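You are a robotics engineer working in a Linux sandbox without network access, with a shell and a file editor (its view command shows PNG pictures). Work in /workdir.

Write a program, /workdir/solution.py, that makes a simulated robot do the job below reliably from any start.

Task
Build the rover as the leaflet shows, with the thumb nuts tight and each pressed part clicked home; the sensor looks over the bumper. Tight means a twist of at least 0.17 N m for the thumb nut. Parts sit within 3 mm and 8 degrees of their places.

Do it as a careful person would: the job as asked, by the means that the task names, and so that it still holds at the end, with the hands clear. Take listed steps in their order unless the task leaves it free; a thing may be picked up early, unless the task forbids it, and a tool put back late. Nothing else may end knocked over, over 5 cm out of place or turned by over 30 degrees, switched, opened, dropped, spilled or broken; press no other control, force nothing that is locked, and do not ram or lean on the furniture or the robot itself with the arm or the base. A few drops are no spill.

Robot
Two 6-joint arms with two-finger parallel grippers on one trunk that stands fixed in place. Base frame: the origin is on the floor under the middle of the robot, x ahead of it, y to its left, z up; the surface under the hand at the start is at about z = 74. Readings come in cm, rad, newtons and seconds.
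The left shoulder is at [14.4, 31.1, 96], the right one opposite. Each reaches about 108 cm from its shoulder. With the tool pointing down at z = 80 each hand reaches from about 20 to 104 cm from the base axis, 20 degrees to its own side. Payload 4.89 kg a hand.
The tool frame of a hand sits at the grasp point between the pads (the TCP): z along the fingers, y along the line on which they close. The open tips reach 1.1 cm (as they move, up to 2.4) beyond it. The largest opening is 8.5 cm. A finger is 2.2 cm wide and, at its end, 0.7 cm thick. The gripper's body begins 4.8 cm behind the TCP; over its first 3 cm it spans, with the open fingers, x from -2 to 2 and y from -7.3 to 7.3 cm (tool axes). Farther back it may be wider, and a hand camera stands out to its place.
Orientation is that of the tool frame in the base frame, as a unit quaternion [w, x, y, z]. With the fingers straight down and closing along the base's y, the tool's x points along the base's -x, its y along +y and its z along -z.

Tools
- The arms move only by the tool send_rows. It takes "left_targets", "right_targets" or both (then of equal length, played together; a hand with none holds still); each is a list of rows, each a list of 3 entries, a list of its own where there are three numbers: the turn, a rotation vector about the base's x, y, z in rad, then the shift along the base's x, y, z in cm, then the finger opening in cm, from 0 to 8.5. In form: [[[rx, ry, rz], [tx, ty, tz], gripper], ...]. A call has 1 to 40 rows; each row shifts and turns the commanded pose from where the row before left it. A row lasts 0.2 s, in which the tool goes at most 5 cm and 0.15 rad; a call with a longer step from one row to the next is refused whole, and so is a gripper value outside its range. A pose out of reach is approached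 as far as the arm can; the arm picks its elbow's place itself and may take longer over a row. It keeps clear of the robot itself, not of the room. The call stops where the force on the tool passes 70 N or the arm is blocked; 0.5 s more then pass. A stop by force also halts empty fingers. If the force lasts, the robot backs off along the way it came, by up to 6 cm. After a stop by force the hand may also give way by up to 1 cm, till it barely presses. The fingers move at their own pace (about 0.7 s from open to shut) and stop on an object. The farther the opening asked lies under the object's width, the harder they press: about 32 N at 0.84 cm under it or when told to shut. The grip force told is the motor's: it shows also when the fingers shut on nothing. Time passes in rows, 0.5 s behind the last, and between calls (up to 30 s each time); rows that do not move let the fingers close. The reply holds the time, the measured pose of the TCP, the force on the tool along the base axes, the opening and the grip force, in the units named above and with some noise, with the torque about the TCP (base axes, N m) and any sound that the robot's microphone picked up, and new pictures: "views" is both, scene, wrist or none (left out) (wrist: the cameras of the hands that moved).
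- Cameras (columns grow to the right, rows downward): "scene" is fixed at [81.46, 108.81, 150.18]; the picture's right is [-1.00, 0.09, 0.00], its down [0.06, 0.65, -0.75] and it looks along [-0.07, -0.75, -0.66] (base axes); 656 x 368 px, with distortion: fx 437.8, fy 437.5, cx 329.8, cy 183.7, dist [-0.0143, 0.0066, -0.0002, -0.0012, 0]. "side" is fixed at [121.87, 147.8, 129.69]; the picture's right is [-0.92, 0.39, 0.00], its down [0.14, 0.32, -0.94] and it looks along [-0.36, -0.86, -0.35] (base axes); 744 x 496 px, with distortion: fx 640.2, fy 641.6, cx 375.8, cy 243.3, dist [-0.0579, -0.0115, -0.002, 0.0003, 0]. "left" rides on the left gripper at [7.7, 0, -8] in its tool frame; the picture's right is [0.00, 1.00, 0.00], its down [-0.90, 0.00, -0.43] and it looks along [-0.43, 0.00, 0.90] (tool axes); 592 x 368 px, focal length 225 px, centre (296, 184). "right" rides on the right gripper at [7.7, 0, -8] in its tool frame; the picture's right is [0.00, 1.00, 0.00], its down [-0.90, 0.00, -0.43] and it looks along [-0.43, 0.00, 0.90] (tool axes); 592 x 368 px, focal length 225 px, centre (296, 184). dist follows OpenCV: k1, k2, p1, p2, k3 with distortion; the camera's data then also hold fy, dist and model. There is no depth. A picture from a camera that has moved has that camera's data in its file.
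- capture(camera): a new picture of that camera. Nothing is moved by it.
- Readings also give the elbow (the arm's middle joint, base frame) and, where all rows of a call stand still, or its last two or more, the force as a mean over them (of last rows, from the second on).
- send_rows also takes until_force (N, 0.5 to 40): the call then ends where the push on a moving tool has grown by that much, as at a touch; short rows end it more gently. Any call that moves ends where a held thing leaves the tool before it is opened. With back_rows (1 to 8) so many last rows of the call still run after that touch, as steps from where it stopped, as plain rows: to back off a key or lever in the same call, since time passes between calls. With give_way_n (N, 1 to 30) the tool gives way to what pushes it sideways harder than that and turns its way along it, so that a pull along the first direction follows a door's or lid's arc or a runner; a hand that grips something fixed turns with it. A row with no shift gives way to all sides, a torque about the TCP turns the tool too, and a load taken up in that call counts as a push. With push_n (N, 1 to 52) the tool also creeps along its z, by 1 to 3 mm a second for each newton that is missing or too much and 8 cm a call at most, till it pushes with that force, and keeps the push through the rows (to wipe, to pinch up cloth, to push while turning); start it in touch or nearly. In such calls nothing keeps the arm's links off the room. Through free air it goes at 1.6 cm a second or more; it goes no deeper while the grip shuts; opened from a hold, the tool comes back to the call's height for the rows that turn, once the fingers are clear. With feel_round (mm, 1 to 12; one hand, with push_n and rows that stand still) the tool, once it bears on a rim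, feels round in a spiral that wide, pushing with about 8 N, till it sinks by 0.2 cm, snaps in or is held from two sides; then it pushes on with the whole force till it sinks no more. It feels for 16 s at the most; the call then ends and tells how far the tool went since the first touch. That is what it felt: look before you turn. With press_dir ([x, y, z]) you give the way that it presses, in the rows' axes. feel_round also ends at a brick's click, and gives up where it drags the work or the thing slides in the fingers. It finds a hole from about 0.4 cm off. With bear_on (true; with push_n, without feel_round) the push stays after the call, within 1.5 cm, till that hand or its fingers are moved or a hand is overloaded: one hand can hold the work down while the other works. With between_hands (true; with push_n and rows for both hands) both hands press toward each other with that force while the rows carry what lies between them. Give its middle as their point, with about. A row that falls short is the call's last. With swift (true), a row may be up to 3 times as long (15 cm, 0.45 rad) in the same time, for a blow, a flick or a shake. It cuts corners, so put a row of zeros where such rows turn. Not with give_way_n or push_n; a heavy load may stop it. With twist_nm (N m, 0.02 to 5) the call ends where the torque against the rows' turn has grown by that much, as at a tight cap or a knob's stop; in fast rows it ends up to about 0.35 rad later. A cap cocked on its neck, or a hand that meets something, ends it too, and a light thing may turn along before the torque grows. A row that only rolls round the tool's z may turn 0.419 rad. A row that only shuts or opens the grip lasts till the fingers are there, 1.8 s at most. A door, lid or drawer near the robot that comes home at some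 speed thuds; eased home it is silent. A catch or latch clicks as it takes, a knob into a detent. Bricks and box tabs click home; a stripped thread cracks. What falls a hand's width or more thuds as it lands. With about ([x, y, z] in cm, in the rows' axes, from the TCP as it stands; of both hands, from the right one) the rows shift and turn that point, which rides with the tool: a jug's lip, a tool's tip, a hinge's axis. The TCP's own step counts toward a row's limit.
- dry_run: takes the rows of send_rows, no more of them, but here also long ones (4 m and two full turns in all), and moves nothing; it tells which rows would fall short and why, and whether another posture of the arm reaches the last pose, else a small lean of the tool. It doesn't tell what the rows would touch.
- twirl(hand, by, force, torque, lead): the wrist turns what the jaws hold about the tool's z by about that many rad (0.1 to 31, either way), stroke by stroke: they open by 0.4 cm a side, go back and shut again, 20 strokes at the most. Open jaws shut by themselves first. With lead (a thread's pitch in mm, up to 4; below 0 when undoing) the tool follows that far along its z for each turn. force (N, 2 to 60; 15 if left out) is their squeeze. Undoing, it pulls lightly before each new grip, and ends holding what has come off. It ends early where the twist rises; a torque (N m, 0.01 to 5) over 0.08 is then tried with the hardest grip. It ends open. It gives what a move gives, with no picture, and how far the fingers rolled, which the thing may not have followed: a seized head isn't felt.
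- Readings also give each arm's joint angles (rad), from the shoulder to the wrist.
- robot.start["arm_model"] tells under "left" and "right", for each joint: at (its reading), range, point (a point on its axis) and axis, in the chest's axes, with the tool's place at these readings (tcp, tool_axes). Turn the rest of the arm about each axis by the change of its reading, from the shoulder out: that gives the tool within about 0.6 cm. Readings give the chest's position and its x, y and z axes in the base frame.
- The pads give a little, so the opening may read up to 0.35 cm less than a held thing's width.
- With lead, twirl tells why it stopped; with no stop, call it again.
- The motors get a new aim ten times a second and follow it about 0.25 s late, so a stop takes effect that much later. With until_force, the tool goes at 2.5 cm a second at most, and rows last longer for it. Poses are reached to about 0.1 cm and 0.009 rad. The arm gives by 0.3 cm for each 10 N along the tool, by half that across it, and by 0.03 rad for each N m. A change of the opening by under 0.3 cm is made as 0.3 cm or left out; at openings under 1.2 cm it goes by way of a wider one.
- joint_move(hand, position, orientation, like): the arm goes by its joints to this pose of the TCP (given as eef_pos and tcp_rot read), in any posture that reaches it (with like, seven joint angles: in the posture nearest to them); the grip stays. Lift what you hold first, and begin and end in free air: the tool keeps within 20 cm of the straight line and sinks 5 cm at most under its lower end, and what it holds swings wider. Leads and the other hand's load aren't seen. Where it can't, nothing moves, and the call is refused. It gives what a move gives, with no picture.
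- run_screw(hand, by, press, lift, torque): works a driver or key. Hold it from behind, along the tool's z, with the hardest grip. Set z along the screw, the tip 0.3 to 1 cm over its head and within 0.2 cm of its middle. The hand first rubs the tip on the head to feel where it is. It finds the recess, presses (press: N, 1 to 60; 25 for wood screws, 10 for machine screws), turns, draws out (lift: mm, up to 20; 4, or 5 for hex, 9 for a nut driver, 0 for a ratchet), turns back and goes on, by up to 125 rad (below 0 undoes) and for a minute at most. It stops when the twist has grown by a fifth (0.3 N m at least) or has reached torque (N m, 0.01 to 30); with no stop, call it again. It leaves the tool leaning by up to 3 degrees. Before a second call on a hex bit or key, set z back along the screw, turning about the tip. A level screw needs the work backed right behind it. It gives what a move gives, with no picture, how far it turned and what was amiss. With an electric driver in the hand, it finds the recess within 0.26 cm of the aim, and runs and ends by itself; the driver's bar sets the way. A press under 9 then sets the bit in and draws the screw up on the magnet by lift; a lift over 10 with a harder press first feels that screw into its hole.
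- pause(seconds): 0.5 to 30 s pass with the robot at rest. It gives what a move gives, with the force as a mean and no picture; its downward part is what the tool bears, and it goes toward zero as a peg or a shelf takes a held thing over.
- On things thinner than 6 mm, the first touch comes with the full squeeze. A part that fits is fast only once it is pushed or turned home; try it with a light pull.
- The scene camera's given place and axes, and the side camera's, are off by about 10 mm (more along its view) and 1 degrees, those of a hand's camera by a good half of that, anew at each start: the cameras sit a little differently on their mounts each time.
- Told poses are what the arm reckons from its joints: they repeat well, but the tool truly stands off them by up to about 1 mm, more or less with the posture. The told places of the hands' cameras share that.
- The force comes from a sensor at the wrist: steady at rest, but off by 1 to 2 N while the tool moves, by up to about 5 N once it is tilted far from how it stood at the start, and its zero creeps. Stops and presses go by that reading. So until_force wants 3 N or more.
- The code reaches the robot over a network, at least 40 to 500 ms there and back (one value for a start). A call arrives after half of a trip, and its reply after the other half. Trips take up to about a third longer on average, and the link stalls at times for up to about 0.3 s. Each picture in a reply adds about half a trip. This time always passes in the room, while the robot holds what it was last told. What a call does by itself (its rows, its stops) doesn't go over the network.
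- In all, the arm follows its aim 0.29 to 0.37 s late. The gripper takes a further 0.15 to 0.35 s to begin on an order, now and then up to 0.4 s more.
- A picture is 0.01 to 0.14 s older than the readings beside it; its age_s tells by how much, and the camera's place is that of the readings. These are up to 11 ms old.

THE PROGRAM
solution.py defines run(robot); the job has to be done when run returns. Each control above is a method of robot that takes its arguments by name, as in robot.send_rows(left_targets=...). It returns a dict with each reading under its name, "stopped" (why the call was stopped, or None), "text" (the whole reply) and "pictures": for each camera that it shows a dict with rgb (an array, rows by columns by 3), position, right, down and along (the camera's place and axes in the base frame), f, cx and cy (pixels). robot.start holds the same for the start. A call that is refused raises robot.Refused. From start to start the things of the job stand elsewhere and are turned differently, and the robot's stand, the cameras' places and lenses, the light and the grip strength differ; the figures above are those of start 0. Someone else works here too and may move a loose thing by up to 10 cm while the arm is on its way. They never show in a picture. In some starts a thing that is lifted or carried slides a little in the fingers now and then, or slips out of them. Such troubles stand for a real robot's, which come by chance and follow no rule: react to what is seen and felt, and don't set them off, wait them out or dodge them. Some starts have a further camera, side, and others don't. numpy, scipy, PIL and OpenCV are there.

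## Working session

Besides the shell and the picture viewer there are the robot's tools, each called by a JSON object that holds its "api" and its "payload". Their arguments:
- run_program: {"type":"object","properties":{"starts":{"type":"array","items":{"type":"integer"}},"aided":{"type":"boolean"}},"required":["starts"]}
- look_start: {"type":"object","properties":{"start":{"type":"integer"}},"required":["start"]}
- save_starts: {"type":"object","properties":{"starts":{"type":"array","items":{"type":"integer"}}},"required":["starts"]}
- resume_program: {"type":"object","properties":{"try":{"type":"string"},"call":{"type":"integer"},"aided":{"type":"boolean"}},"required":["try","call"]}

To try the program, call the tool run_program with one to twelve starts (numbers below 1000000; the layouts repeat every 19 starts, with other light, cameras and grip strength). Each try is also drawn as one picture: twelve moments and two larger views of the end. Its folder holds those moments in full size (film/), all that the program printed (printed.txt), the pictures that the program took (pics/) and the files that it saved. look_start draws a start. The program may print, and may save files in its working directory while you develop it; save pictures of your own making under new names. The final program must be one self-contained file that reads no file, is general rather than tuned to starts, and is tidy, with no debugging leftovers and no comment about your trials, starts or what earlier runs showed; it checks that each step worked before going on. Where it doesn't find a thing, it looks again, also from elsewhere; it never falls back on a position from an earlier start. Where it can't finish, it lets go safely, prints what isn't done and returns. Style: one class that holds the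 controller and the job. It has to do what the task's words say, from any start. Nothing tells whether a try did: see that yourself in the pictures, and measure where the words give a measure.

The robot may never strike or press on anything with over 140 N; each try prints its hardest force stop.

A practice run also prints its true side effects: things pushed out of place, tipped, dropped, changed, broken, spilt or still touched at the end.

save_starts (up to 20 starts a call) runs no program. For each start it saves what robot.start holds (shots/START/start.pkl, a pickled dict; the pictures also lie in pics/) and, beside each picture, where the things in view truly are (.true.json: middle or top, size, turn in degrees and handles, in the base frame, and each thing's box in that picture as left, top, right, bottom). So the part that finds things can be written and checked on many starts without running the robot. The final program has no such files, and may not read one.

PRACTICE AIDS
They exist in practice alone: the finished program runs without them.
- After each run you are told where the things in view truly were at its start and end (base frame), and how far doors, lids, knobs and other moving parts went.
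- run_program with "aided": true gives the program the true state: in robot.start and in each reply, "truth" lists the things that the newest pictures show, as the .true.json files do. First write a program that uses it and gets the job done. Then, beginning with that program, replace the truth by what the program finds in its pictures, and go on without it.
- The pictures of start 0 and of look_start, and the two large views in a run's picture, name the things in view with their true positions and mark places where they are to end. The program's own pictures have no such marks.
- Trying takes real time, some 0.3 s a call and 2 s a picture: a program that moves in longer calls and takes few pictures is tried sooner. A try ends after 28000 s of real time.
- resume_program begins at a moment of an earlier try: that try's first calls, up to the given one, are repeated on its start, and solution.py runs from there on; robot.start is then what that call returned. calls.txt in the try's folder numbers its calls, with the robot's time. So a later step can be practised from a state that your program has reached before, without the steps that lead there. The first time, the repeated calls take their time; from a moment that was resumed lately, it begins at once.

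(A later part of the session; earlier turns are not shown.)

```bash
cd /workdir; wc src/*.py; ls runs runs/006_start0 | head -80; cat runs/006_start0/log.txt | cut -c1-260 | head -150
```

```text
  188   948  7457 src/a_geo.py
  113   761  5461 src/b_parts.py
  385  2518 20440 src/c_vision.py
  202  1355 10022 src/d_arm.py
  373  1907 17991 src/f_job.py
 1261  7489 61371 total
runs:
002_start0
003_start0
004_start0
005_start1
005_start10
005_start11
005_start12
005_start2
005_start3
005_start4
005_start5
005_start6
005_start7
005_start8
005_start9
006_start0

runs/006_start0:
calls.txt
film
film.png
log.txt
pics
printed.txt
s0004.pkl
s0006.pkl
s0008.pkl
s0010.pkl
s0012.pkl
s0014.pkl
s0016.pkl
s0018.pkl
s0020.pkl
s0027.pkl
s0029.pkl
s0032.pkl
s0035.pkl
s0037.pkl
s0042.pkl
s0046.pkl
s0052.pkl
s0059.pkl
s0061.pkl
s0064.pkl
s0067.pkl
s0071.pkl
s0080.pkl
s0082.pkl
s0085.pkl
s0087.pkl
s0090.pkl
s0092.pkl
s0101.pkl
s0103.pkl
s0106.pkl
s0108.pkl
s0111.pkl
solution.py
state_00_motor.pkl
state_01_motor.pkl
state_02_clip.pkl
state_03_clip.pkl
state_04_wheel.pkl
  #1 t3.1 send_ r n11 [ -5.04 -46.28   2.16]  -> [41.93, -40.01, 108.01] F[0.8 0.3 0.2] M[-0.04  0.12  0.  ] g8.51/0.1 {"right joints allow a turn about the tool's z of": [3.316, -2.618]} 
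      err [-0.07 -0.01  0.01] [0.004, -0.002, 0.0]
  #2 t4.1 send_ l n1 [0. 0. 0.]  -> [42.81, 53.45, 105.32] F[0.1 0.1 0. ] M[0.   0.04 0.03] g8.51/0.1 {"left joints allow a turn about the tool's z of": [2.269, -3.665]} 
      err [ 0.02 -0.02 -0.01] [0.0, 0.0, 0.0]
  #3 t7.0 send_ l n9 [ 37.21 -11.47   1.67]  -> [79.96, 42.01, 107.08] F[-0.4  0.5  0.3] M[-0.06 -0.05  0.02] g8.51/0.1 {"left joints allow a turn about the tool's z of": [2.443, -3.491]} 
      err [-0.04  0.01  0.08] [-0.002, 0.0, 0.001]
  #4 look
  #5 t10.2 send_ l n9 [-23.98 -27.33   0.  ]  -> [55.96, 14.71, 107.08] F[0.2 0.4 0.3] M[-0.03  0.06  0.01] g8.51/0.1 {"left joints allow a turn about the tool's z of": [2.269, -3.665]} 
      err [-0.06  0.04  0.08] [-0.001, -0.002, -0.0]
  #6 look
  #7 t15.4 send_ l n9 [ 26.6   20.69 -19.36]  -> [82.69, 35.42, 87.67] F[-0.3  0.1 -0.3] M[-0.01 -0.02  0.03] g8.51/0.0 {"left joints allow a turn about the tool's z of": [1.047, -4.887]} 
      err [0.07 0.06 0.03] [0.003, 0.003, 0.0]
  #8 look
  #9 t18.7 send_ l n10 [ 3.06 -1.86 -0.43]  -> [85.74, 33.52, 87.24] F[ 0.  -0.1  0.3] M[0.02 0.   0.03] g8.51/0.1 {"left joints allow a turn about the tool's z of": [2.618, -3.316]} 
      err [0.06 0.02 0.03] [0.0, -0.0, 0.004]
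  #10 look
  #11 t21.1 send_ l n6 [-7.53  0.08 -0.38]  -> [78.25, 33.58, 86.98] F[ 0.6 -0.3  0.7] M[0.05 0.12 0.07] g8.51/0.1 {"left joints allow a turn about the tool's z of": [3.142, -2.793]} 
      err [ 0.09 -0.    0.15] [-0.004, -0.002, 0.002]
  #12 look
  #13 t24.6 send_ l n11 [4.38 0.   0.66]  -> [82.63, 33.54, 87.57] F[0.  0.1 0.5] M[0.01 0.   0.03] g8.51/0.1 {"left joints allow a turn about the tool's z of": [4.712, -1.222]} 
      err [ 0.   -0.04 -0.07] [-0.003, 0.002, -0.001]
  #14 look
  #15 t41.0 send_ l n17 [22.04 21.42 -1.33]  -> [104.77, 54.99, 86.19] F[0.9 0.3 0.1] M[-0.03  0.12 -0.01] g8.51/0.0 {"left joints allow a turn about the tool's z of": [2.094, -3.84]} 
      err [ 0.1  -0.01 -0.11] [0.001, 0.001, -0.002]
  #16 look
  #17 t44.3 send_ l n9 [-0.17 -7.14  0.11]  -> [104.55, 47.85, 86.35] F[ 0.6 -0.1  1.6] M[-0.04  0.17  0.07] g8.51/0.1 {"left joints allow a turn about the tool's z of": [3.316, -2.618]} 
      err [-0.05  0.    0.05] [0.001, 0.004, 0.001]
  #18 look
mount [-0.36  0.24  0.01] r[0.3 0.  0.6]
   chassis [82.38 34.23 74.  ] -110 like0.90 sup0.65
   leaflet [95.79 22.21 74.  ] -128 like0.00 sup0.48
   deck [73.55  9.7  75.6 ] -152 like0.79 sup0.58
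   rack [109.72  51.2   74.  ] 33 like0.69 sup0.44
   bumper [84.88 55.75 74.  ] 37 like0.92 sup0.77
   battery [105.7   60.36  74.  ] 38 like0.68 sup0.54
   controller [59.31 15.92 74.  ] -121 like0.84 sup0.74
   sensor [48.34 -1.58 74.  ] -152 like0.65 sup0.53
   motor [94.11 44.37 74.  ] 45 like0.70 sup0.48
   motor [99.99 42.17 74.  ] -155 like0.64 sup0.46
   beacon [62.08 23.68 74.  ] -2 like0.74 sup0.68
   clip [93.66 54.77 74.  ] 44 like0.72 sup0.56
   clip [88.67 49.94 74.  ] 46 like0.65 sup0.52
   antenna [67.14 -5.72 74.  ] 3 like0.77 sup0.76
   nut [50.52 19.65 74.  ] 5 like0.82 sup0.65
   nut [52.94 10.7  74.  ] -12 like0.78 sup0.68
   nut [44.83 14.66 74.  ] -42 like0.72 sup0.61
   spacer [70.17 27.23 74.  ] -2 like0.88 sup0.70
   spacer [63.03 30.27 74.  ] -17 like0.85 sup0.69
   spacer [65.8  19.45 74.  ] -3 like0.75 sup0.63
   wheel [107.25  49.85  77.62] -147 like0.00 sup0.69
   wheel [112.08  52.61  77.62] 33 like0.00 sup0.70
== 00_motor after call 18 cpu 19
 pick motor at [94.11 44.37 74.  ] w2.4 lean0 spare4.0 roll-0.6
  #19 t49.5 send_ l n5 [-10.17  -3.15  -4.19]  -> [94.48, 44.69, 82.1] F[0.6 0.3 0.7] M[-0.05  0.09  0.04] g3.73/0.1 {"left joints allow a turn about the tool's z of": [3.665, -2.443]} 
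      err [ 0.06 -0.   -0.02] [0.007, -0.001, -0.002]
  #20 look
 shows motor True d [-0.04 -0.03 -0.  ] r[-0.   0.  -0.4]
  #21 t50.9 send_ l n1 [-0.01 -0.05 -1.  ]  -> [94.41, 44.7, 81.17] F[ 0.6 -0.1  0.9] M[0.04 0.11 0.03] g3.73/0.0 {"left joints allow a turn about the tool's z of": [3.665, -2.443]} 
      err [-0.01  0.06  0.05] [0.004, -0.0, 0.004]
  #22 t53.1 send_ l n7 [-0.  -0.  -3.5] {'until_force': 8} -> [94.4, 44.67, 77.6] F[0.2 0.1 1. ] M[-0.02  0.05  0.04] g3.73/0.0 {"left joints allow a turn about the tool's z of": [3.665, -2.443]} 
      err [-0.02  0.03 -0.02] [0.004, -0.0, 0.004]
  #23 t54.6 send_ l n1 [0. 0. 0.]  -> [94.41, 44.67, 77.62] F[0.  0.2 1.2] M[-0.03  0.03  0.03] g2.39/31.5 {"left joints allow a turn about the tool's z of": [3.665, -2.443]} 
      err [-0.01  0.03  0.  ] [0.004, -0.0, 0.004]
  #24 t56.0 send_ l n3 [0. 0. 3.]  -> [94.43, 44.68, 80.61] F[ 0.7  0.3 -0.7] M[-0.03  0.12  0.02] g2.39/32.0 {"left joints allow a turn about the tool's z of": [3.665, -2.443]} 
      err [ 0.01  0.04 -0.01] [0.004, -0.0, 0.004]
  #25 t57.6 send_ l n3 [-10.48  -6.25   1.95]  -> [83.88, 38.41, 82.51] F[ 0.7  0.2 -0.5] M[-0.01  0.13  0.05] g2.39/31.5 {"left joints allow a turn about the tool's z of": [4.014, -1.92]} 
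      err [-0.05  0.02 -0.06] [0.002, 0.003, -0.003]
  #26 t59.1 send_ l n3 [ 0.   0.  -1.5]  -> [83.92, 38.41, 81.08] F[ 0.5 -0.3 -0.2] M[0.06 0.09 0.02] g2.39/31.5 {"left joints allow a turn about the tool's z of": [4.014, -1.92]} 
      err [-0.01  0.02  0.01] [0.002, 0.003, -0.005]
  #27 look
 load motor sup0.47 d [ 0.06 -0.02  0.02] r[0.1 1.  0.1]
 track chassis sup0.55 d [ 0.02 -0.01 -0.  ] r[0. 0. 0.]
  #28 t60.6 send_ l n1 [-0.03 -0.01  0.03]  -> [83.91, 38.39, 81.13] F[0.2 0.  0. ] M[-0.01  0.04  0.02] g2.39/31.9 {"left joints allow a turn about the tool's z of": [4.014, -1.92]} 
      err [0.01 0.01 0.03] [0.001, 0.006, -0.001]
  #29 look
 load motor sup0.44 d [ 0. -0. -0.] r[0. 0. 0.]
 track chassis sup0.49 d [-0.02 -0.   -0.  ] r[ 0.  0. -0.]
  #30 t62.2 send_ l n1 [ 0.    0.02 -0.  ]  -> [83.92, 38.39, 81.1] F[0.3 0.3 0. ] M[-0.04  0.06  0.03] g2.39/32.3 {"left joints allow a turn about the tool's z of": [4.014, -1.92]} 
      err [ 0.02 -0.01  0.  ] [0.001, 0.006, -0.002]
  #31 t66.0 send_ l n14 [ 0.   0.  -2.1] {'until_force': 5} -> [83.95, 38.42, 79.3] F[0.4 0.1 1.9] M[-0.06  0.13  0.04] g2.39/31.4 {"left joints allow a turn about the tool's z of": [4.014, -1.92], 'stopped in row 14 (left hand)': "the force on the tool change
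      err [0.05 0.02 0.3 ] [-0.002, 0.006, -0.002]
  #32 look
  #33 t67.8 send_ l n1 [0. 0. 0.]  -> [83.95, 38.41, 79.3] F[0.4 0.  1.1] M[0.   0.08 0.04] g3.13/0.0 {"left joints allow a turn about the tool's z of": [4.014, -1.92]} 
      err [ 0.   -0.01  0.  ] [0.0, 0.0, 0.0]
  #34 t69.5 send_ l n4 [ 0.02 -0.1   4.5 ]  -> [83.95, 38.39, 83.81] F[ 0.6 -0.2  0.3] M[0.03 0.1  0.02] g3.13/0.1 {"left joints allow a turn about the tool's z of": [4.014, -1.92]} 
      err [-0.02  0.07  0.01] [0.003, -0.0, -0.0]
  #35 look
 track chassis sup0.58 d [-0.    0.03 -0.  ] r[ 0.   0.  -0.1]
 INSPECT motor None sup0.63 [ 0.05 -0.01 -0.02] r[-0.1  0.4 -0.4] clicks 0
== 01_motor after call 35 cpu 20
 pick motor at [99.99 42.17 74.  ] w2.4 lean5 spare1.0 roll-0.3
  #36 t72.2 send_ l n6 [15.16  3.45 -2.6 ]  -> [99.07, 41.82, 81.21] F[0.5 0.  0.3] M[-0.01  0.06  0.03] g3.73/0.0 {"left joints allow a turn about the tool's z of": [3.316, -2.618]} 
      err [-0.06  0.05  0.01] [0.001, -0.0, 0.0]
  #37 look
 shows motor True d [ 0.01 -0.01 -0.  ] r[-0.   0.  -0.2]
  #38 t73.6 send_ l n1 [ 0.06  0.05 -1.  ]  -> [99.11, 41.83, 80.15] F[0.2 0.  0.7] M[-0.01  0.06  0.05] g3.73/0.0 {"left joints allow a turn about the tool's z of": [3.316, -2.618]} 
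      err [-0.08  0.01 -0.05] [0.001, -0.0, 0.003]
  #39 t76.0 send_ l n8 [ 0.28  0.13 -3.49] {'until_force': 8} -> [99.41, 42.0, 76.65] F[0.2 0.1 0.8] M[-0.02  0.07  0.05] g3.73/0.0 {"left joints allow a turn about the tool's z of": [3.316, -2.618]} 
      err [-0.06  0.05 -0.06] [0.004, -0.002, 0.006]
  #40 t77.5 send_ l n1 [0. 0. 0.]  -> [99.41, 42.01, 76.66] F[0.6 0.2 1.2] M[-0.01  0.1   0.05] g2.39/31.4 {"left joints allow a turn about the tool's z of": [3.316, -2.618]} 
      err [-0.06  0.06 -0.05] [0.004, -0.002, 0.006]
  #41 t78.9 send_ l n3 [0. 0. 3.]  -> [99.38, 42.01, 79.66] F[ 0.3  0.  -0.5] M[0.   0.07 0.02] g2.39/32.0 {"left joints allow a turn about the tool's z of": [3.316, -2.618]} 
      err [-0.09  0.06 -0.05] [0.001, -0.0, 0.003]
  #42 look
 load motor sup0.39 d [-0.15 -0.01  0.1 ] r[-0.1 -0.9 -0.4]
  #43 t81.2 send_ l n2 [-1.83  0.    5.29]  -> [97.57, 42.02, 84.89] F[ 0.5  0.  -0.4] M[0.01 0.08 0.03] g2.39/31.3 {"left joints allow a turn about the tool's z of": [3.316, -2.618]} 
      err [-0.06  0.07 -0.11] [0.001, -0.0, 0.003]
  #44 t83.4 send_ l n7 [-15.39 -22.58   0.  ]  -> [82.19, 19.45, 84.91] F[ 0.5  0.3 -0.4] M[-0.04  0.1   0.04] g2.39/31.7 {"left joints allow a turn about the tool's z of": [3.142, -2.793]} 
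      err [-0.06  0.08 -0.09] [0.002, -0.002, 0.002]
  #45 t84.7 send_ l n2 [ 0.    0.   -6.24]  -> [82.13, 19.46, 78.68] F[0.4 0.1 0.1] M[0.   0.11 0.02] g2.39/31.7 {"left joints allow a turn about the tool's z of": [3.142, -2.793]} 
      err [-0.12  0.09 -0.08] [0.002, -0.004, 0.002]
  #46 look
 load motor sup0.38 d [ 0.04  0.01 -0.03] r[-0.2  0.3  0.1]
  #47 t86.1 send_ l n1 [ 0.14 -0.09 -1.15]  -> [82.26, 19.34, 77.54] F[ 0.8  0.6 -0.1] M[-0.08  0.15  0.03] g2.39/31.4 {"left joints allow a turn about the tool's z of": [3.142, -2.793]} 
      err [-0.01 -0.03  0.01] [-0.004, -0.005, -0.0]
  #48 t89.3 send_ l n11 [ 0.   0.  -1.1] {'until_force': 3.5} -> [82.32, 19.35, 76.66] F[0.6 0.1 1.4] M[0.   0.08 0.04] g2.39/31.7 {"left joints allow a turn about the tool's z of": [3.142, -2.793], 'stopped in row 11 (left hand)': "the force on the tool chang
      err [ 0.05 -0.02  0.23] [-0.004, -0.005, 0.002]
  #49 t91.0 send_ l n1 [0. 0. 0.]  -> [82.32, 19.36, 76.66] F[0.8 0.2 0.7] M[-0.02  0.12  0.04] g3.73/0.2 {"left joints allow a turn about the tool's z of": [3.142, -2.793]} 
      err [0.   0.01 0.  ] [0.0, -0.0, -0.002]
  #50 t92.6 send_ l n4 [-0.39  0.04  4.48]  -> [81.92, 19.41, 81.15] F[0.5 0.2 0.2] M[-0.01  0.11  0.03] g3.73/0.2 {"left joints allow a turn about the tool's z of": [3.142, -2.793]} 
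      err [-0.01  0.02  0.01] [0.0, 0.0, 0.0]
 pick motor at [82.95 19.37 74.  ] w2.4 lean0 spare12.8 roll-0.1
  #51 t93.7 send_ l n1 [ 0.56 -0.02  0.97]  -> [82.42, 19.37, 82.13] F[ 0.8 -0.1  0.1] M[0.03 0.13 0.03] g3.73/0.0 {"left joints allow a turn about the tool's z of": [3.142, -2.793]} 
      err [-0.08  0.    0.01] [0.002, 0.004, -0.0]
  #52 look
 shows motor True d [ 0.05 -0.02 -0.  ] r[-0.   0.  -0.2]
  #53 t95.2 send_ l n1 [-0.05  0.02 -1.  ]  -> [82.38, 19.37, 81.09] F[0.7 0.3 1. ] M[-0.01  0.12  0.02] g3.73/0.0 {"left joints allow a turn about the tool's z of": [3.142, -2.793]} 
      err [-0.07 -0.02 -0.03] [0.002, 0.004, -0.004]
  #54 t97.4 send_ l n7 [ 0.   0.  -3.5] {'until_force': 8} -> [82.42, 19.36, 77.61] F[0.4 0.  0.5] M[0.   0.09 0.04] g3.73/0.1 {"left joints allow a turn about the tool's z of": [3.142, -2.793]} 
      err [-0.03 -0.03 -0.01] [0.002, 0.004, -0.004]
  #55 t99.1 send_ l n1 [0. 0. 0.]  -> [82.42, 19.37, 77.64] F[0.3 0.2 0.6] M[0.   0.05 0.05] g2.39/31.3 {"left joints allow a turn about the tool's z of": [3.142, -2.793]} 
      err [-0.03 -0.02  0.02] [0.002, 0.004, -0.004]
  #56 t100.6 send_ l n3 [0. 0. 3.]  -> [82.41, 19.36, 80.56] F[ 0.7  0.  -0.6] M[-0.01  0.12  0.02] g2.39/31.3 {"left joints allow a turn about the tool's z of": [3.142, -2.793]} 
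      err [-0.04 -0.03 -0.06] [0.002, 0.006, -0.004]
  #57 t103.4 send_ l n9 [-1.61 10.66  1.97]  -> [80.74, 29.98, 82.59] F[ 0.9 -0.1 -0.7] M[0.03 0.13 0.03] g2.39/31.6 {"left joints allow a turn about the tool's z of": [4.189, -1.745]} 
      err [-0.09 -0.07 -0.  ] [-0.006, 0.003, -0.005]
  #58 t104.8 send_ l n3 [ 0.   0.  -1.5]  -> [80.82, 29.98, 81.11] F[ 0.7 -0.3  0.4] M[0.01 0.11 0.04] g2.39/31.4 {"left joints allow a turn about the tool's z of": [4.189, -1.745]} 
      err [-0.01 -0.07  0.02] [-0.006, 0.003, -0.005]
  #59 look
 load motor sup0.46 d [-0.08  0.01  0.08] r[ 0.3 -0.9  0.1]
 track chassis sup0.52 d [-0.03 -0.   -0.  ] r[ 0.  0. -0.]
  #60 t106.4 send_ l n1 [ 0.03 -0.    0.09]  -> [80.77, 29.98, 81.2] F[ 0.6  0.  -0.1] M[0.01 0.08 0.02] g2.39/31.6 {"left joints allow a turn about the tool's z of": [4.189, -1.745]} 
      err [-0.09 -0.07  0.02] [0.0, 0.002, -0.006]
  #61 look
 load motor sup0.45 d [-0.01 -0.01  0.01] r[ 0.4 -0.1  0.1]
 track chassis sup0.53 d [ 0.04 -0.   -0.  ] r[0. 0. 0.]
  #62 t108.0 send_ l n1 [-0.   -0.04  0.01]  -> [80.81, 29.97, 81.18] F[ 0.6  0.  -0.6] M[-0.01  0.08  0.04] g2.39/31.5 {"left joints allow a turn about the tool's z of": [4.189, -1.745]} 
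      err [-0.05 -0.03 -0.01] [-0.002, 0.004, 0.0]
  #63 t112.1 send_ l n14 [ 0.   0.  -2.1] {'until_force': 5} -> [80.82, 29.99, 79.33] F[0.4 0.5 1.4] M[0.03 0.04 0.02] g2.39/31.4 {"left joints allow a turn about the tool's z of": [4.189, -1.745], 'stopped in row 14 (left hand)': "the force on the tool change
      err [-0.04 -0.01  0.24] [0.001, 0.004, 0.0]
```

```bash
cd /workdir; cat src/a_geo.py src/b_parts.py
```

```text
"""Builds the practice rover with the left hand; the right hand backs it while the wheels go on.

Lengths are in cm and angles in rad. Poses are 4 x 4 transforms in the robot's base frame.
Each part is a union of coloured convex solids. That model is matched to the pictures of the
hand camera, first by its colours and then by its edges, and it also serves to plan grips.
"""
from functools import lru_cache
from itertools import product
from types import SimpleNamespace as Record

import cv2
import numpy as np
from scipy.spatial.transform import Rotation

X, Y, Z = np.eye(3)
TURN = 2 * np.pi
TABLE_HEIGHT = 74.0


# ------------------------------------------------------------------------------------ frames

def unit(vector):
    return np.asarray(vector, float) / np.linalg.norm(vector)


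def frame(shift=(0, 0, 0), turn=(0, 0, 0)):
    """Transform from a shift and a rotation vector."""
    pose = np.eye(4)
    pose[:3, :3] = Rotation.from_rotvec(np.asarray(turn, float)).as_matrix()
    pose[:3, 3] = shift
    return pose


def upright(x, y, z, yaw=0.0):
    return frame((x, y, z), yaw * Z)


def inverse(pose):
    result = np.eye(4)
    result[:3, :3] = pose[:3, :3].T
    result[:3, 3] = -pose[:3, 3] @ pose[:3, :3]
    return result


def apply(pose, points):
    return np.asarray(points, float) @ pose[:3, :3].T + pose[:3, 3]


def shifted(pose, shift):
    result = pose.copy()
    result[:3, 3] += shift
    return result


def turn_of(pose):
    return Rotation.from_matrix(pose[:3, :3]).as_rotvec()


def turn_between(a, b):
    """The shortest rotation vector that takes direction a to direction b."""
    axis = np.cross(a, b)
    sine = np.linalg.norm(axis)
    return axis * np.arctan2(sine, np.dot(a, b)) / max(sine, 1e-9)


def distance(a, b):
    return float(np.linalg.norm(a[:3, 3] - b[:3, 3]))


def heading(vector):
    return float(np.arctan2(vector[1], vector[0]))


def along(angle):
    return np.array([np.cos(angle), np.sin(angle), 0.0])


def wrap(angle, period=TURN):
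    return (angle + period / 2) % period - period / 2


# ------------------------------------------------------------------------------------ shapes

def outline(width, depth, radius):
    """Corners of a rectangle with rounded corners."""
    points = []
    for k, (sx, sy) in enumerate(((1, 1), (-1, 1), (-1, -1), (1, -1))):
        for a in (k + np.linspace(0, 1, 5 if radius else 1)) * TURN / 4:
            points.append((sx * (width / 2 - radius) + radius * np.cos(a),
                           sy * (depth / 2 - radius) + radius * np.sin(a)))
    return np.array(points)


def span(limits):
    return (-limits, limits) if np.isscalar(limits) else limits


def block(colour, x, y, z, radius=0.0, bevel=0.0):
    """Box within the limits (one number means plus and minus), with round corners and a bevel."""
    x, y, z = span(x), span(y), span(z)
    rings = []
    for height, inset in [(z[0], 0), (z[1] - bevel, 0)] + [(z[1], bevel)] * (bevel > 0):
        ring = outline(np.ptp(x) - 2 * inset, np.ptp(y) - 2 * inset, radius and radius - inset)
        rings.append(np.c_[ring + [np.mean(x), np.mean(y)], np.full(len(ring), height)])
    return colour, np.array(rings)


def turned(colour, profile, at=(0, 0, 0), axis=2, sides=20):
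    """Solid of revolution from (height, radius) pairs along one of the axes."""
    a = np.arange(sides) * TURN / sides
    rings = np.array([np.c_[r * np.cos(a), r * np.sin(a), np.full(sides, h)] for h, r in profile])
    return colour, np.roll(rings, axis + 1, axis=2) + at


def peg(colour, x, y, z, radius, bevel=0.1):
    profile = [(z[0], radius), (z[1] - bevel, radius), (z[1], radius - bevel)]
    return turned(colour, profile, (x, y, 0), sides=12)


def spot(colour, x, y, z, radius):
    return turned(colour, [(z, radius), (z + 0.004, radius)], (x, y, 0), sides=16)


def moved(pose, solid):
    return solid[0], apply(pose, solid[1])


def make_shape(*solids):
    """Planes (for rays and distances) and edges (for fitting) of a union of convex solids."""
    planes, ends, faces, owner, first = [], [], [], [], [0]
    for index, (_, rings) in enumerate(solids):
        m, n, _ = rings.shape
        after = np.roll(rings, -1, axis=1)
        caps = [np.cross(rings[i] - rings[i, 0], after[i] - rings[i, 0]).sum(0) for i in (0, -1)]
        normal = np.vstack([np.cross(after[1:] - rings[:-1], rings[1:] - after[:-1]).reshape(-1, 3), caps])
        point = np.vstack([rings[:-1].reshape(-1, 3), rings[0, 0], rings[-1, 0]])
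        normal /= np.linalg.norm(normal, axis=1, keepdims=True)
        normal *= np.sign((normal * (point - rings.mean((0, 1)))).sum(1))[:, None]
        side = first[-1] + np.arange((m - 1) * n).reshape(m - 1, n)
        stack = np.vstack([np.full(n, side.max() + 1), side, np.full(n, side.max() + 2)])
        planes.append(np.c_[normal, (normal * point).sum(1)])
        ends += [np.stack([rings, after], 2).reshape(-1, 2, 3),
                 np.stack([rings[:-1], rings[1:]], 2).reshape(-1, 2, 3)]
        faces += [np.c_[stack[:-1].ravel(), stack[1:].ravel()],
                  np.c_[side.ravel(), np.roll(side, 1, axis=1).ravel()]]
        owner += [index] * ((2 * m - 1) * n)
        first.append(first[-1] + len(normal))
    planes, ends, faces = np.vstack(planes), np.vstack(ends), np.vstack(faces)
    middles = np.array([rings.mean((0, 1)) for _, rings in solids])
    radii = [np.linalg.norm(rings - middle, axis=2).max() for (_, rings), middle in zip(solids, middles)]
    low, high = ends.min((0, 1)), ends.max((0, 1))
    return Record(rings=[rings for _, rings in solids], planes=planes, first=first, ends=ends, faces=faces, owner=np.array(owner),
                  sharp=np.prod(planes[faces, :3], axis=1).sum(1) < 0.5,
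                  colours=np.array([colour for colour, _ in solids]), middles=middles, radii=np.array(radii),
                  corners=np.array(list(product(*zip(low, high)))), middle=(low + high) / 2,
                  radius=np.linalg.norm(high - low) / 2)


def cast(shape, origin, rays):
    """Distance, solid and plane of the first hit of each unit ray (inf, -1, -1 for a miss)."""
    depth = np.full(len(rays), np.inf)
    solid, plane = np.full((2, len(rays)), -1)
    toward = shape.middles - origin
    near = (toward ** 2).sum(1) - (rays @ toward.T) ** 2 < shape.radii ** 2
    room = shape.planes[:, 3] - shape.planes[:, :3] @ origin
    for k in np.flatnonzero(near.any(0)):
        which, own = np.flatnonzero(near[:, k]), slice(*shape.first[k:k + 2])
        slope = rays[which] @ shape.planes[own, :3].T + 1e-12
        run = room[own] / slope
        entries = np.where(slope < 0, run, -np.inf)
        entry = entries.max(1)
        hit = (entry > 0) & (entry < np.where(slope > 0, run, np.inf).min(1)) & (entry < depth[which])
        which = which[hit]
        depth[which], solid[which], plane[which] = entry[hit], k, own.start + entries[hit].argmax(1)
    return depth, solid, plane


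def room_around(thing, points, enough):
    """How far the nearest of the points keeps from the thing, up to the room that is enough."""
    shape = thing.shape
    points = apply(inverse(thing.pose), points)
    points = points[((points > shape.corners[0] - enough) & (points < shape.corners[-1] + enough)).all(1)]
    if not len(points):
        return enough
    outside = points @ shape.planes[:, :3].T - shape.planes[:, 3]
    return min(enough, np.maximum.reduceat(outside, shape.first[:-1], axis=1).min())


# ------------------------------------------------------------------------------------ the parts

BLUE, BLACK, GREY, YELLOW, ORANGE, RED, GREEN, PURPLE, TEAL, WOOD, BRASS, PAPER = range(12)
SIDES = (-1, 1)
STUDS = ((-4.6, -4.6), (4.6, -4.6), (0.0, 8.2))
DECK_Y, DECK_RISER = 1.7, 1.6
RACK_SLOTS = ((-2.75, 0, 3.62), (2.75, 0, 3.62))


def chassis_solids():
    """The origin lies on the table under the axle; the front is toward -y."""
    yield block(GREY, 5.95, (-8.68, 9.37), (1.22, 1.5))
    yield block(BLACK, 5.7, 1.25, (1.5, 1.65))
    yield block(BLACK, 0.52, 1.63, (1.5, 2.85))
    for x, y in STUDS:
        yield peg(GREY, x, y, (1.5, 6.93), 0.23)
    for s in SIDES:
        yield peg(GREY, 3.0 * s, -7.5, (1.5, 2.68), 0.29)
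        yield block(BLACK, (5.7 * s, 5.95 * s), 1.25, (1.5, 2.1))
        yield block(BLACK, 1.08, (1.27 * s, 1.63 * s), (1.5, 2.36))
        yield block(BLACK, (3.63 * s, 3.88 * s), (2.63, 6.79), (1.5, 2.28))
        for y in (2.63, 6.54):
            yield block(BLACK, (1.44 * s, 3.63 * s), (y, y + 0.25), (1.5, 2.28))
        for t in SIDES:
            yield block(BLACK, (3.43 * s, 5.65 * s), (1.27 * t, 1.64 * t), (1.5, 2.66))
            for x in (3.27, 5.49):
                yield block(BLACK, (x * s, (x + 0.26) * s), (1.64 * t, 2.13 * t), (1.5, 2.18))


def rack_solids():
    yield block(WOOD, 5.5, 4.0, (0, 0.6))
    for (x, _, _), s in product(RACK_SLOTS, SIDES):
        yield block(WOOD, (x + s, x + 1.35 * s), 1.65, (0.6, 1.7))
        yield block(WOOD, (x - 1, x + 1), (1.85 * s, 2.2 * s), (0.6, 1.25))


def wheel_solids():
    """The axle runs along x, with the cap toward +x."""
    return [turned(colour, [(x0, r), (x1, r)], axis=0, sides=28) for colour, x0, x1, r in (
        (BLACK, -0.85, 0.85, 2.8), (GREY, -0.86, 0.86, 2.2), (ORANGE, 0.86, 0.88, 0.9), (BLACK, -0.87, -0.86, 0.26))]


SHAPES = {
    'chassis': make_shape(*chassis_solids()),
    'motor': make_shape(
        block(YELLOW, (-0.63, 1.52), 1.2, (0, 2.4)),
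        *[turned(colour, [(x0, r), (x1, r)], 1.2 * Z, axis=0) for colour, x0, x1, r in (
            (BLACK, -3.4, -3.08, 1.18), (GREY, -3.08, -0.63, 1.2),
            (BRASS, 1.52, 2.17, 0.5), (GREY, 2.17, 3.35, 0.2))]),
    'clip': make_shape(
        block(ORANGE, 0.9, 2.09, (2.73, 3.1)),
        *[block(ORANGE, 0.9, (1.74 * s, 2.09 * s), (0, 2.73)) for s in SIDES]),
    'wheel': make_shape(*wheel_solids()),
    'rack': make_shape(*rack_solids()),
    'full rack': make_shape(
        *rack_solids(), *[moved(frame(slot), solid) for slot in RACK_SLOTS for solid in wheel_solids()[:2]]),
    'bumper': make_shape(block(RED, 5.58, 1.1, (0, 2.2), 0.5)),
    'battery': make_shape(
        block(GREEN, 3.45, 1.67, (0, 2.2), 0.4, 0.2),
        block(GREY, 2.15, 1.17, (2.2, 2.204)),
        *[block(GREEN, (x - 0.3, x + 0.3), 0.65, (2.204, 2.208)) for x in (-1.1, -0.1, 0.9)]),
    'spacer': make_shape(turned(GREY, [(0, 0.8), (3.6, 0.8)]), spot(BLACK, 0, 0, 3.6, 0.29)),
    'deck': make_shape(
        block(PURPLE, 5.8, 7.8, (0, 0.4), 0.8),
        block(BLACK, 2.0, (-0.3, 0.9), (0.4, 1.47), bevel=0.1),
        block(BLACK, 1.1, (-6.8, -6.2), (0.4, 1.25), bevel=0.1),
        peg(GREY, -4.2, 5.7, (0.4, 1.3), 0.6), peg(BRASS, 4.2, 5.7, (0.4, 1.33), 0.28),
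        *[spot(BLACK, x, y - DECK_Y, 0.4, 0.32) for x, y in STUDS]),
    'nut': make_shape(turned(BRASS, [(0, 1.22), (1.2, 1.22)]), spot(BLACK, 0, 0, 1.2, 0.25)),
    'sensor': make_shape(
        block(TEAL, 2.1, 0.8, (0, 2.8), 0.3),
        *[turned(colour, [(y0, r), (y1, r)], (1.15 * s, 0, 1.82), axis=1, sides=16) for s in SIDES
          for colour, y0, y1, r in ((GREY, -1.3, -0.8, 0.75), (BLACK, -1.305, -1.3, 0.59))]),
    'controller': make_shape(
        block(GREY, 2.8, 2.38, (0, 2.08), 0.27), block(BLACK, 2.18, (-0.19, 1.97), (2.08, 2.084)),
        *[spot(colour, x, -1.31, 2.08, 0.37) for colour, x in ((GREEN, -1.4), (BLACK, 0), (RED, 1.4))]),
    'antenna': make_shape(
        turned(BRASS, [(0, 1.05), (1.04, 1.05)]),
        turned(BLACK, [(1.04, 0.72), (3.26, 0.72), (3.78, 0.43)], sides=16),
        turned(BLACK, [(3.78, 0.43), (7.47, 0.33), (7.6, 0.2)], sides=16)),
    'beacon': make_shape(
        turned(BLACK, [(0, 1.14), (1.0, 1.14)]),
        turned(ORANGE, [(1.0, 1.09), (2.33, 1.09), (3.07, 0.88), (3.3, 0.3)])),
    'leaflet': make_shape(moved(frame(0.55 * Z, -0.51 * X), block(PAPER, 21.0, (0, 1.0), (0, 29.7)))),
}


def make_thing(kind, pose):
    return Record(kind=kind, shape=SHAPES[kind], pose=pose)


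def finger_tip(gap):
    """How far the finger tips reach beyond the TCP at this opening."""
    return np.sqrt(5.61 ** 2 - (gap / 2 - 0.6) ** 2) - 3.16


def finger_solids(gap):
    half, tip = gap / 2, finger_tip(gap)
    root = tip - 3.75
    for s in SIDES:
        yield block(BLACK, 1.1, (half * s, (half + 0.7) * s), (root, tip))
        yield block(BLACK, 0.75, ((half + 0.7) * s, (half + 1.25) * s), (root, tip - 0.8))
        yield BLACK, np.array([block(BLACK, x, (inner * s, outer * s), (z, z))[1][0] for x, inner, outer, z in (
            (1.75, half, half + 1.7, root), (1.75, half * 0.9, half + 3.2, root - 1.4))])
        yield BLACK, np.array([block(BLACK, x, (inner * s, outer * s), (z, z))[1][0] for x, inner, outer, z in (
            (1.9, half * 0.9, half + 3.2, root - 1.4), (1.9, 0.5, 6 + 0.16 * gap, -8.5))])


@lru_cache(maxsize=None)
def finger_shape(gap):
    return make_shape(*finger_solids(gap), block(BLACK, 2.0, 4.0, (-9.5, -4.8)))
```

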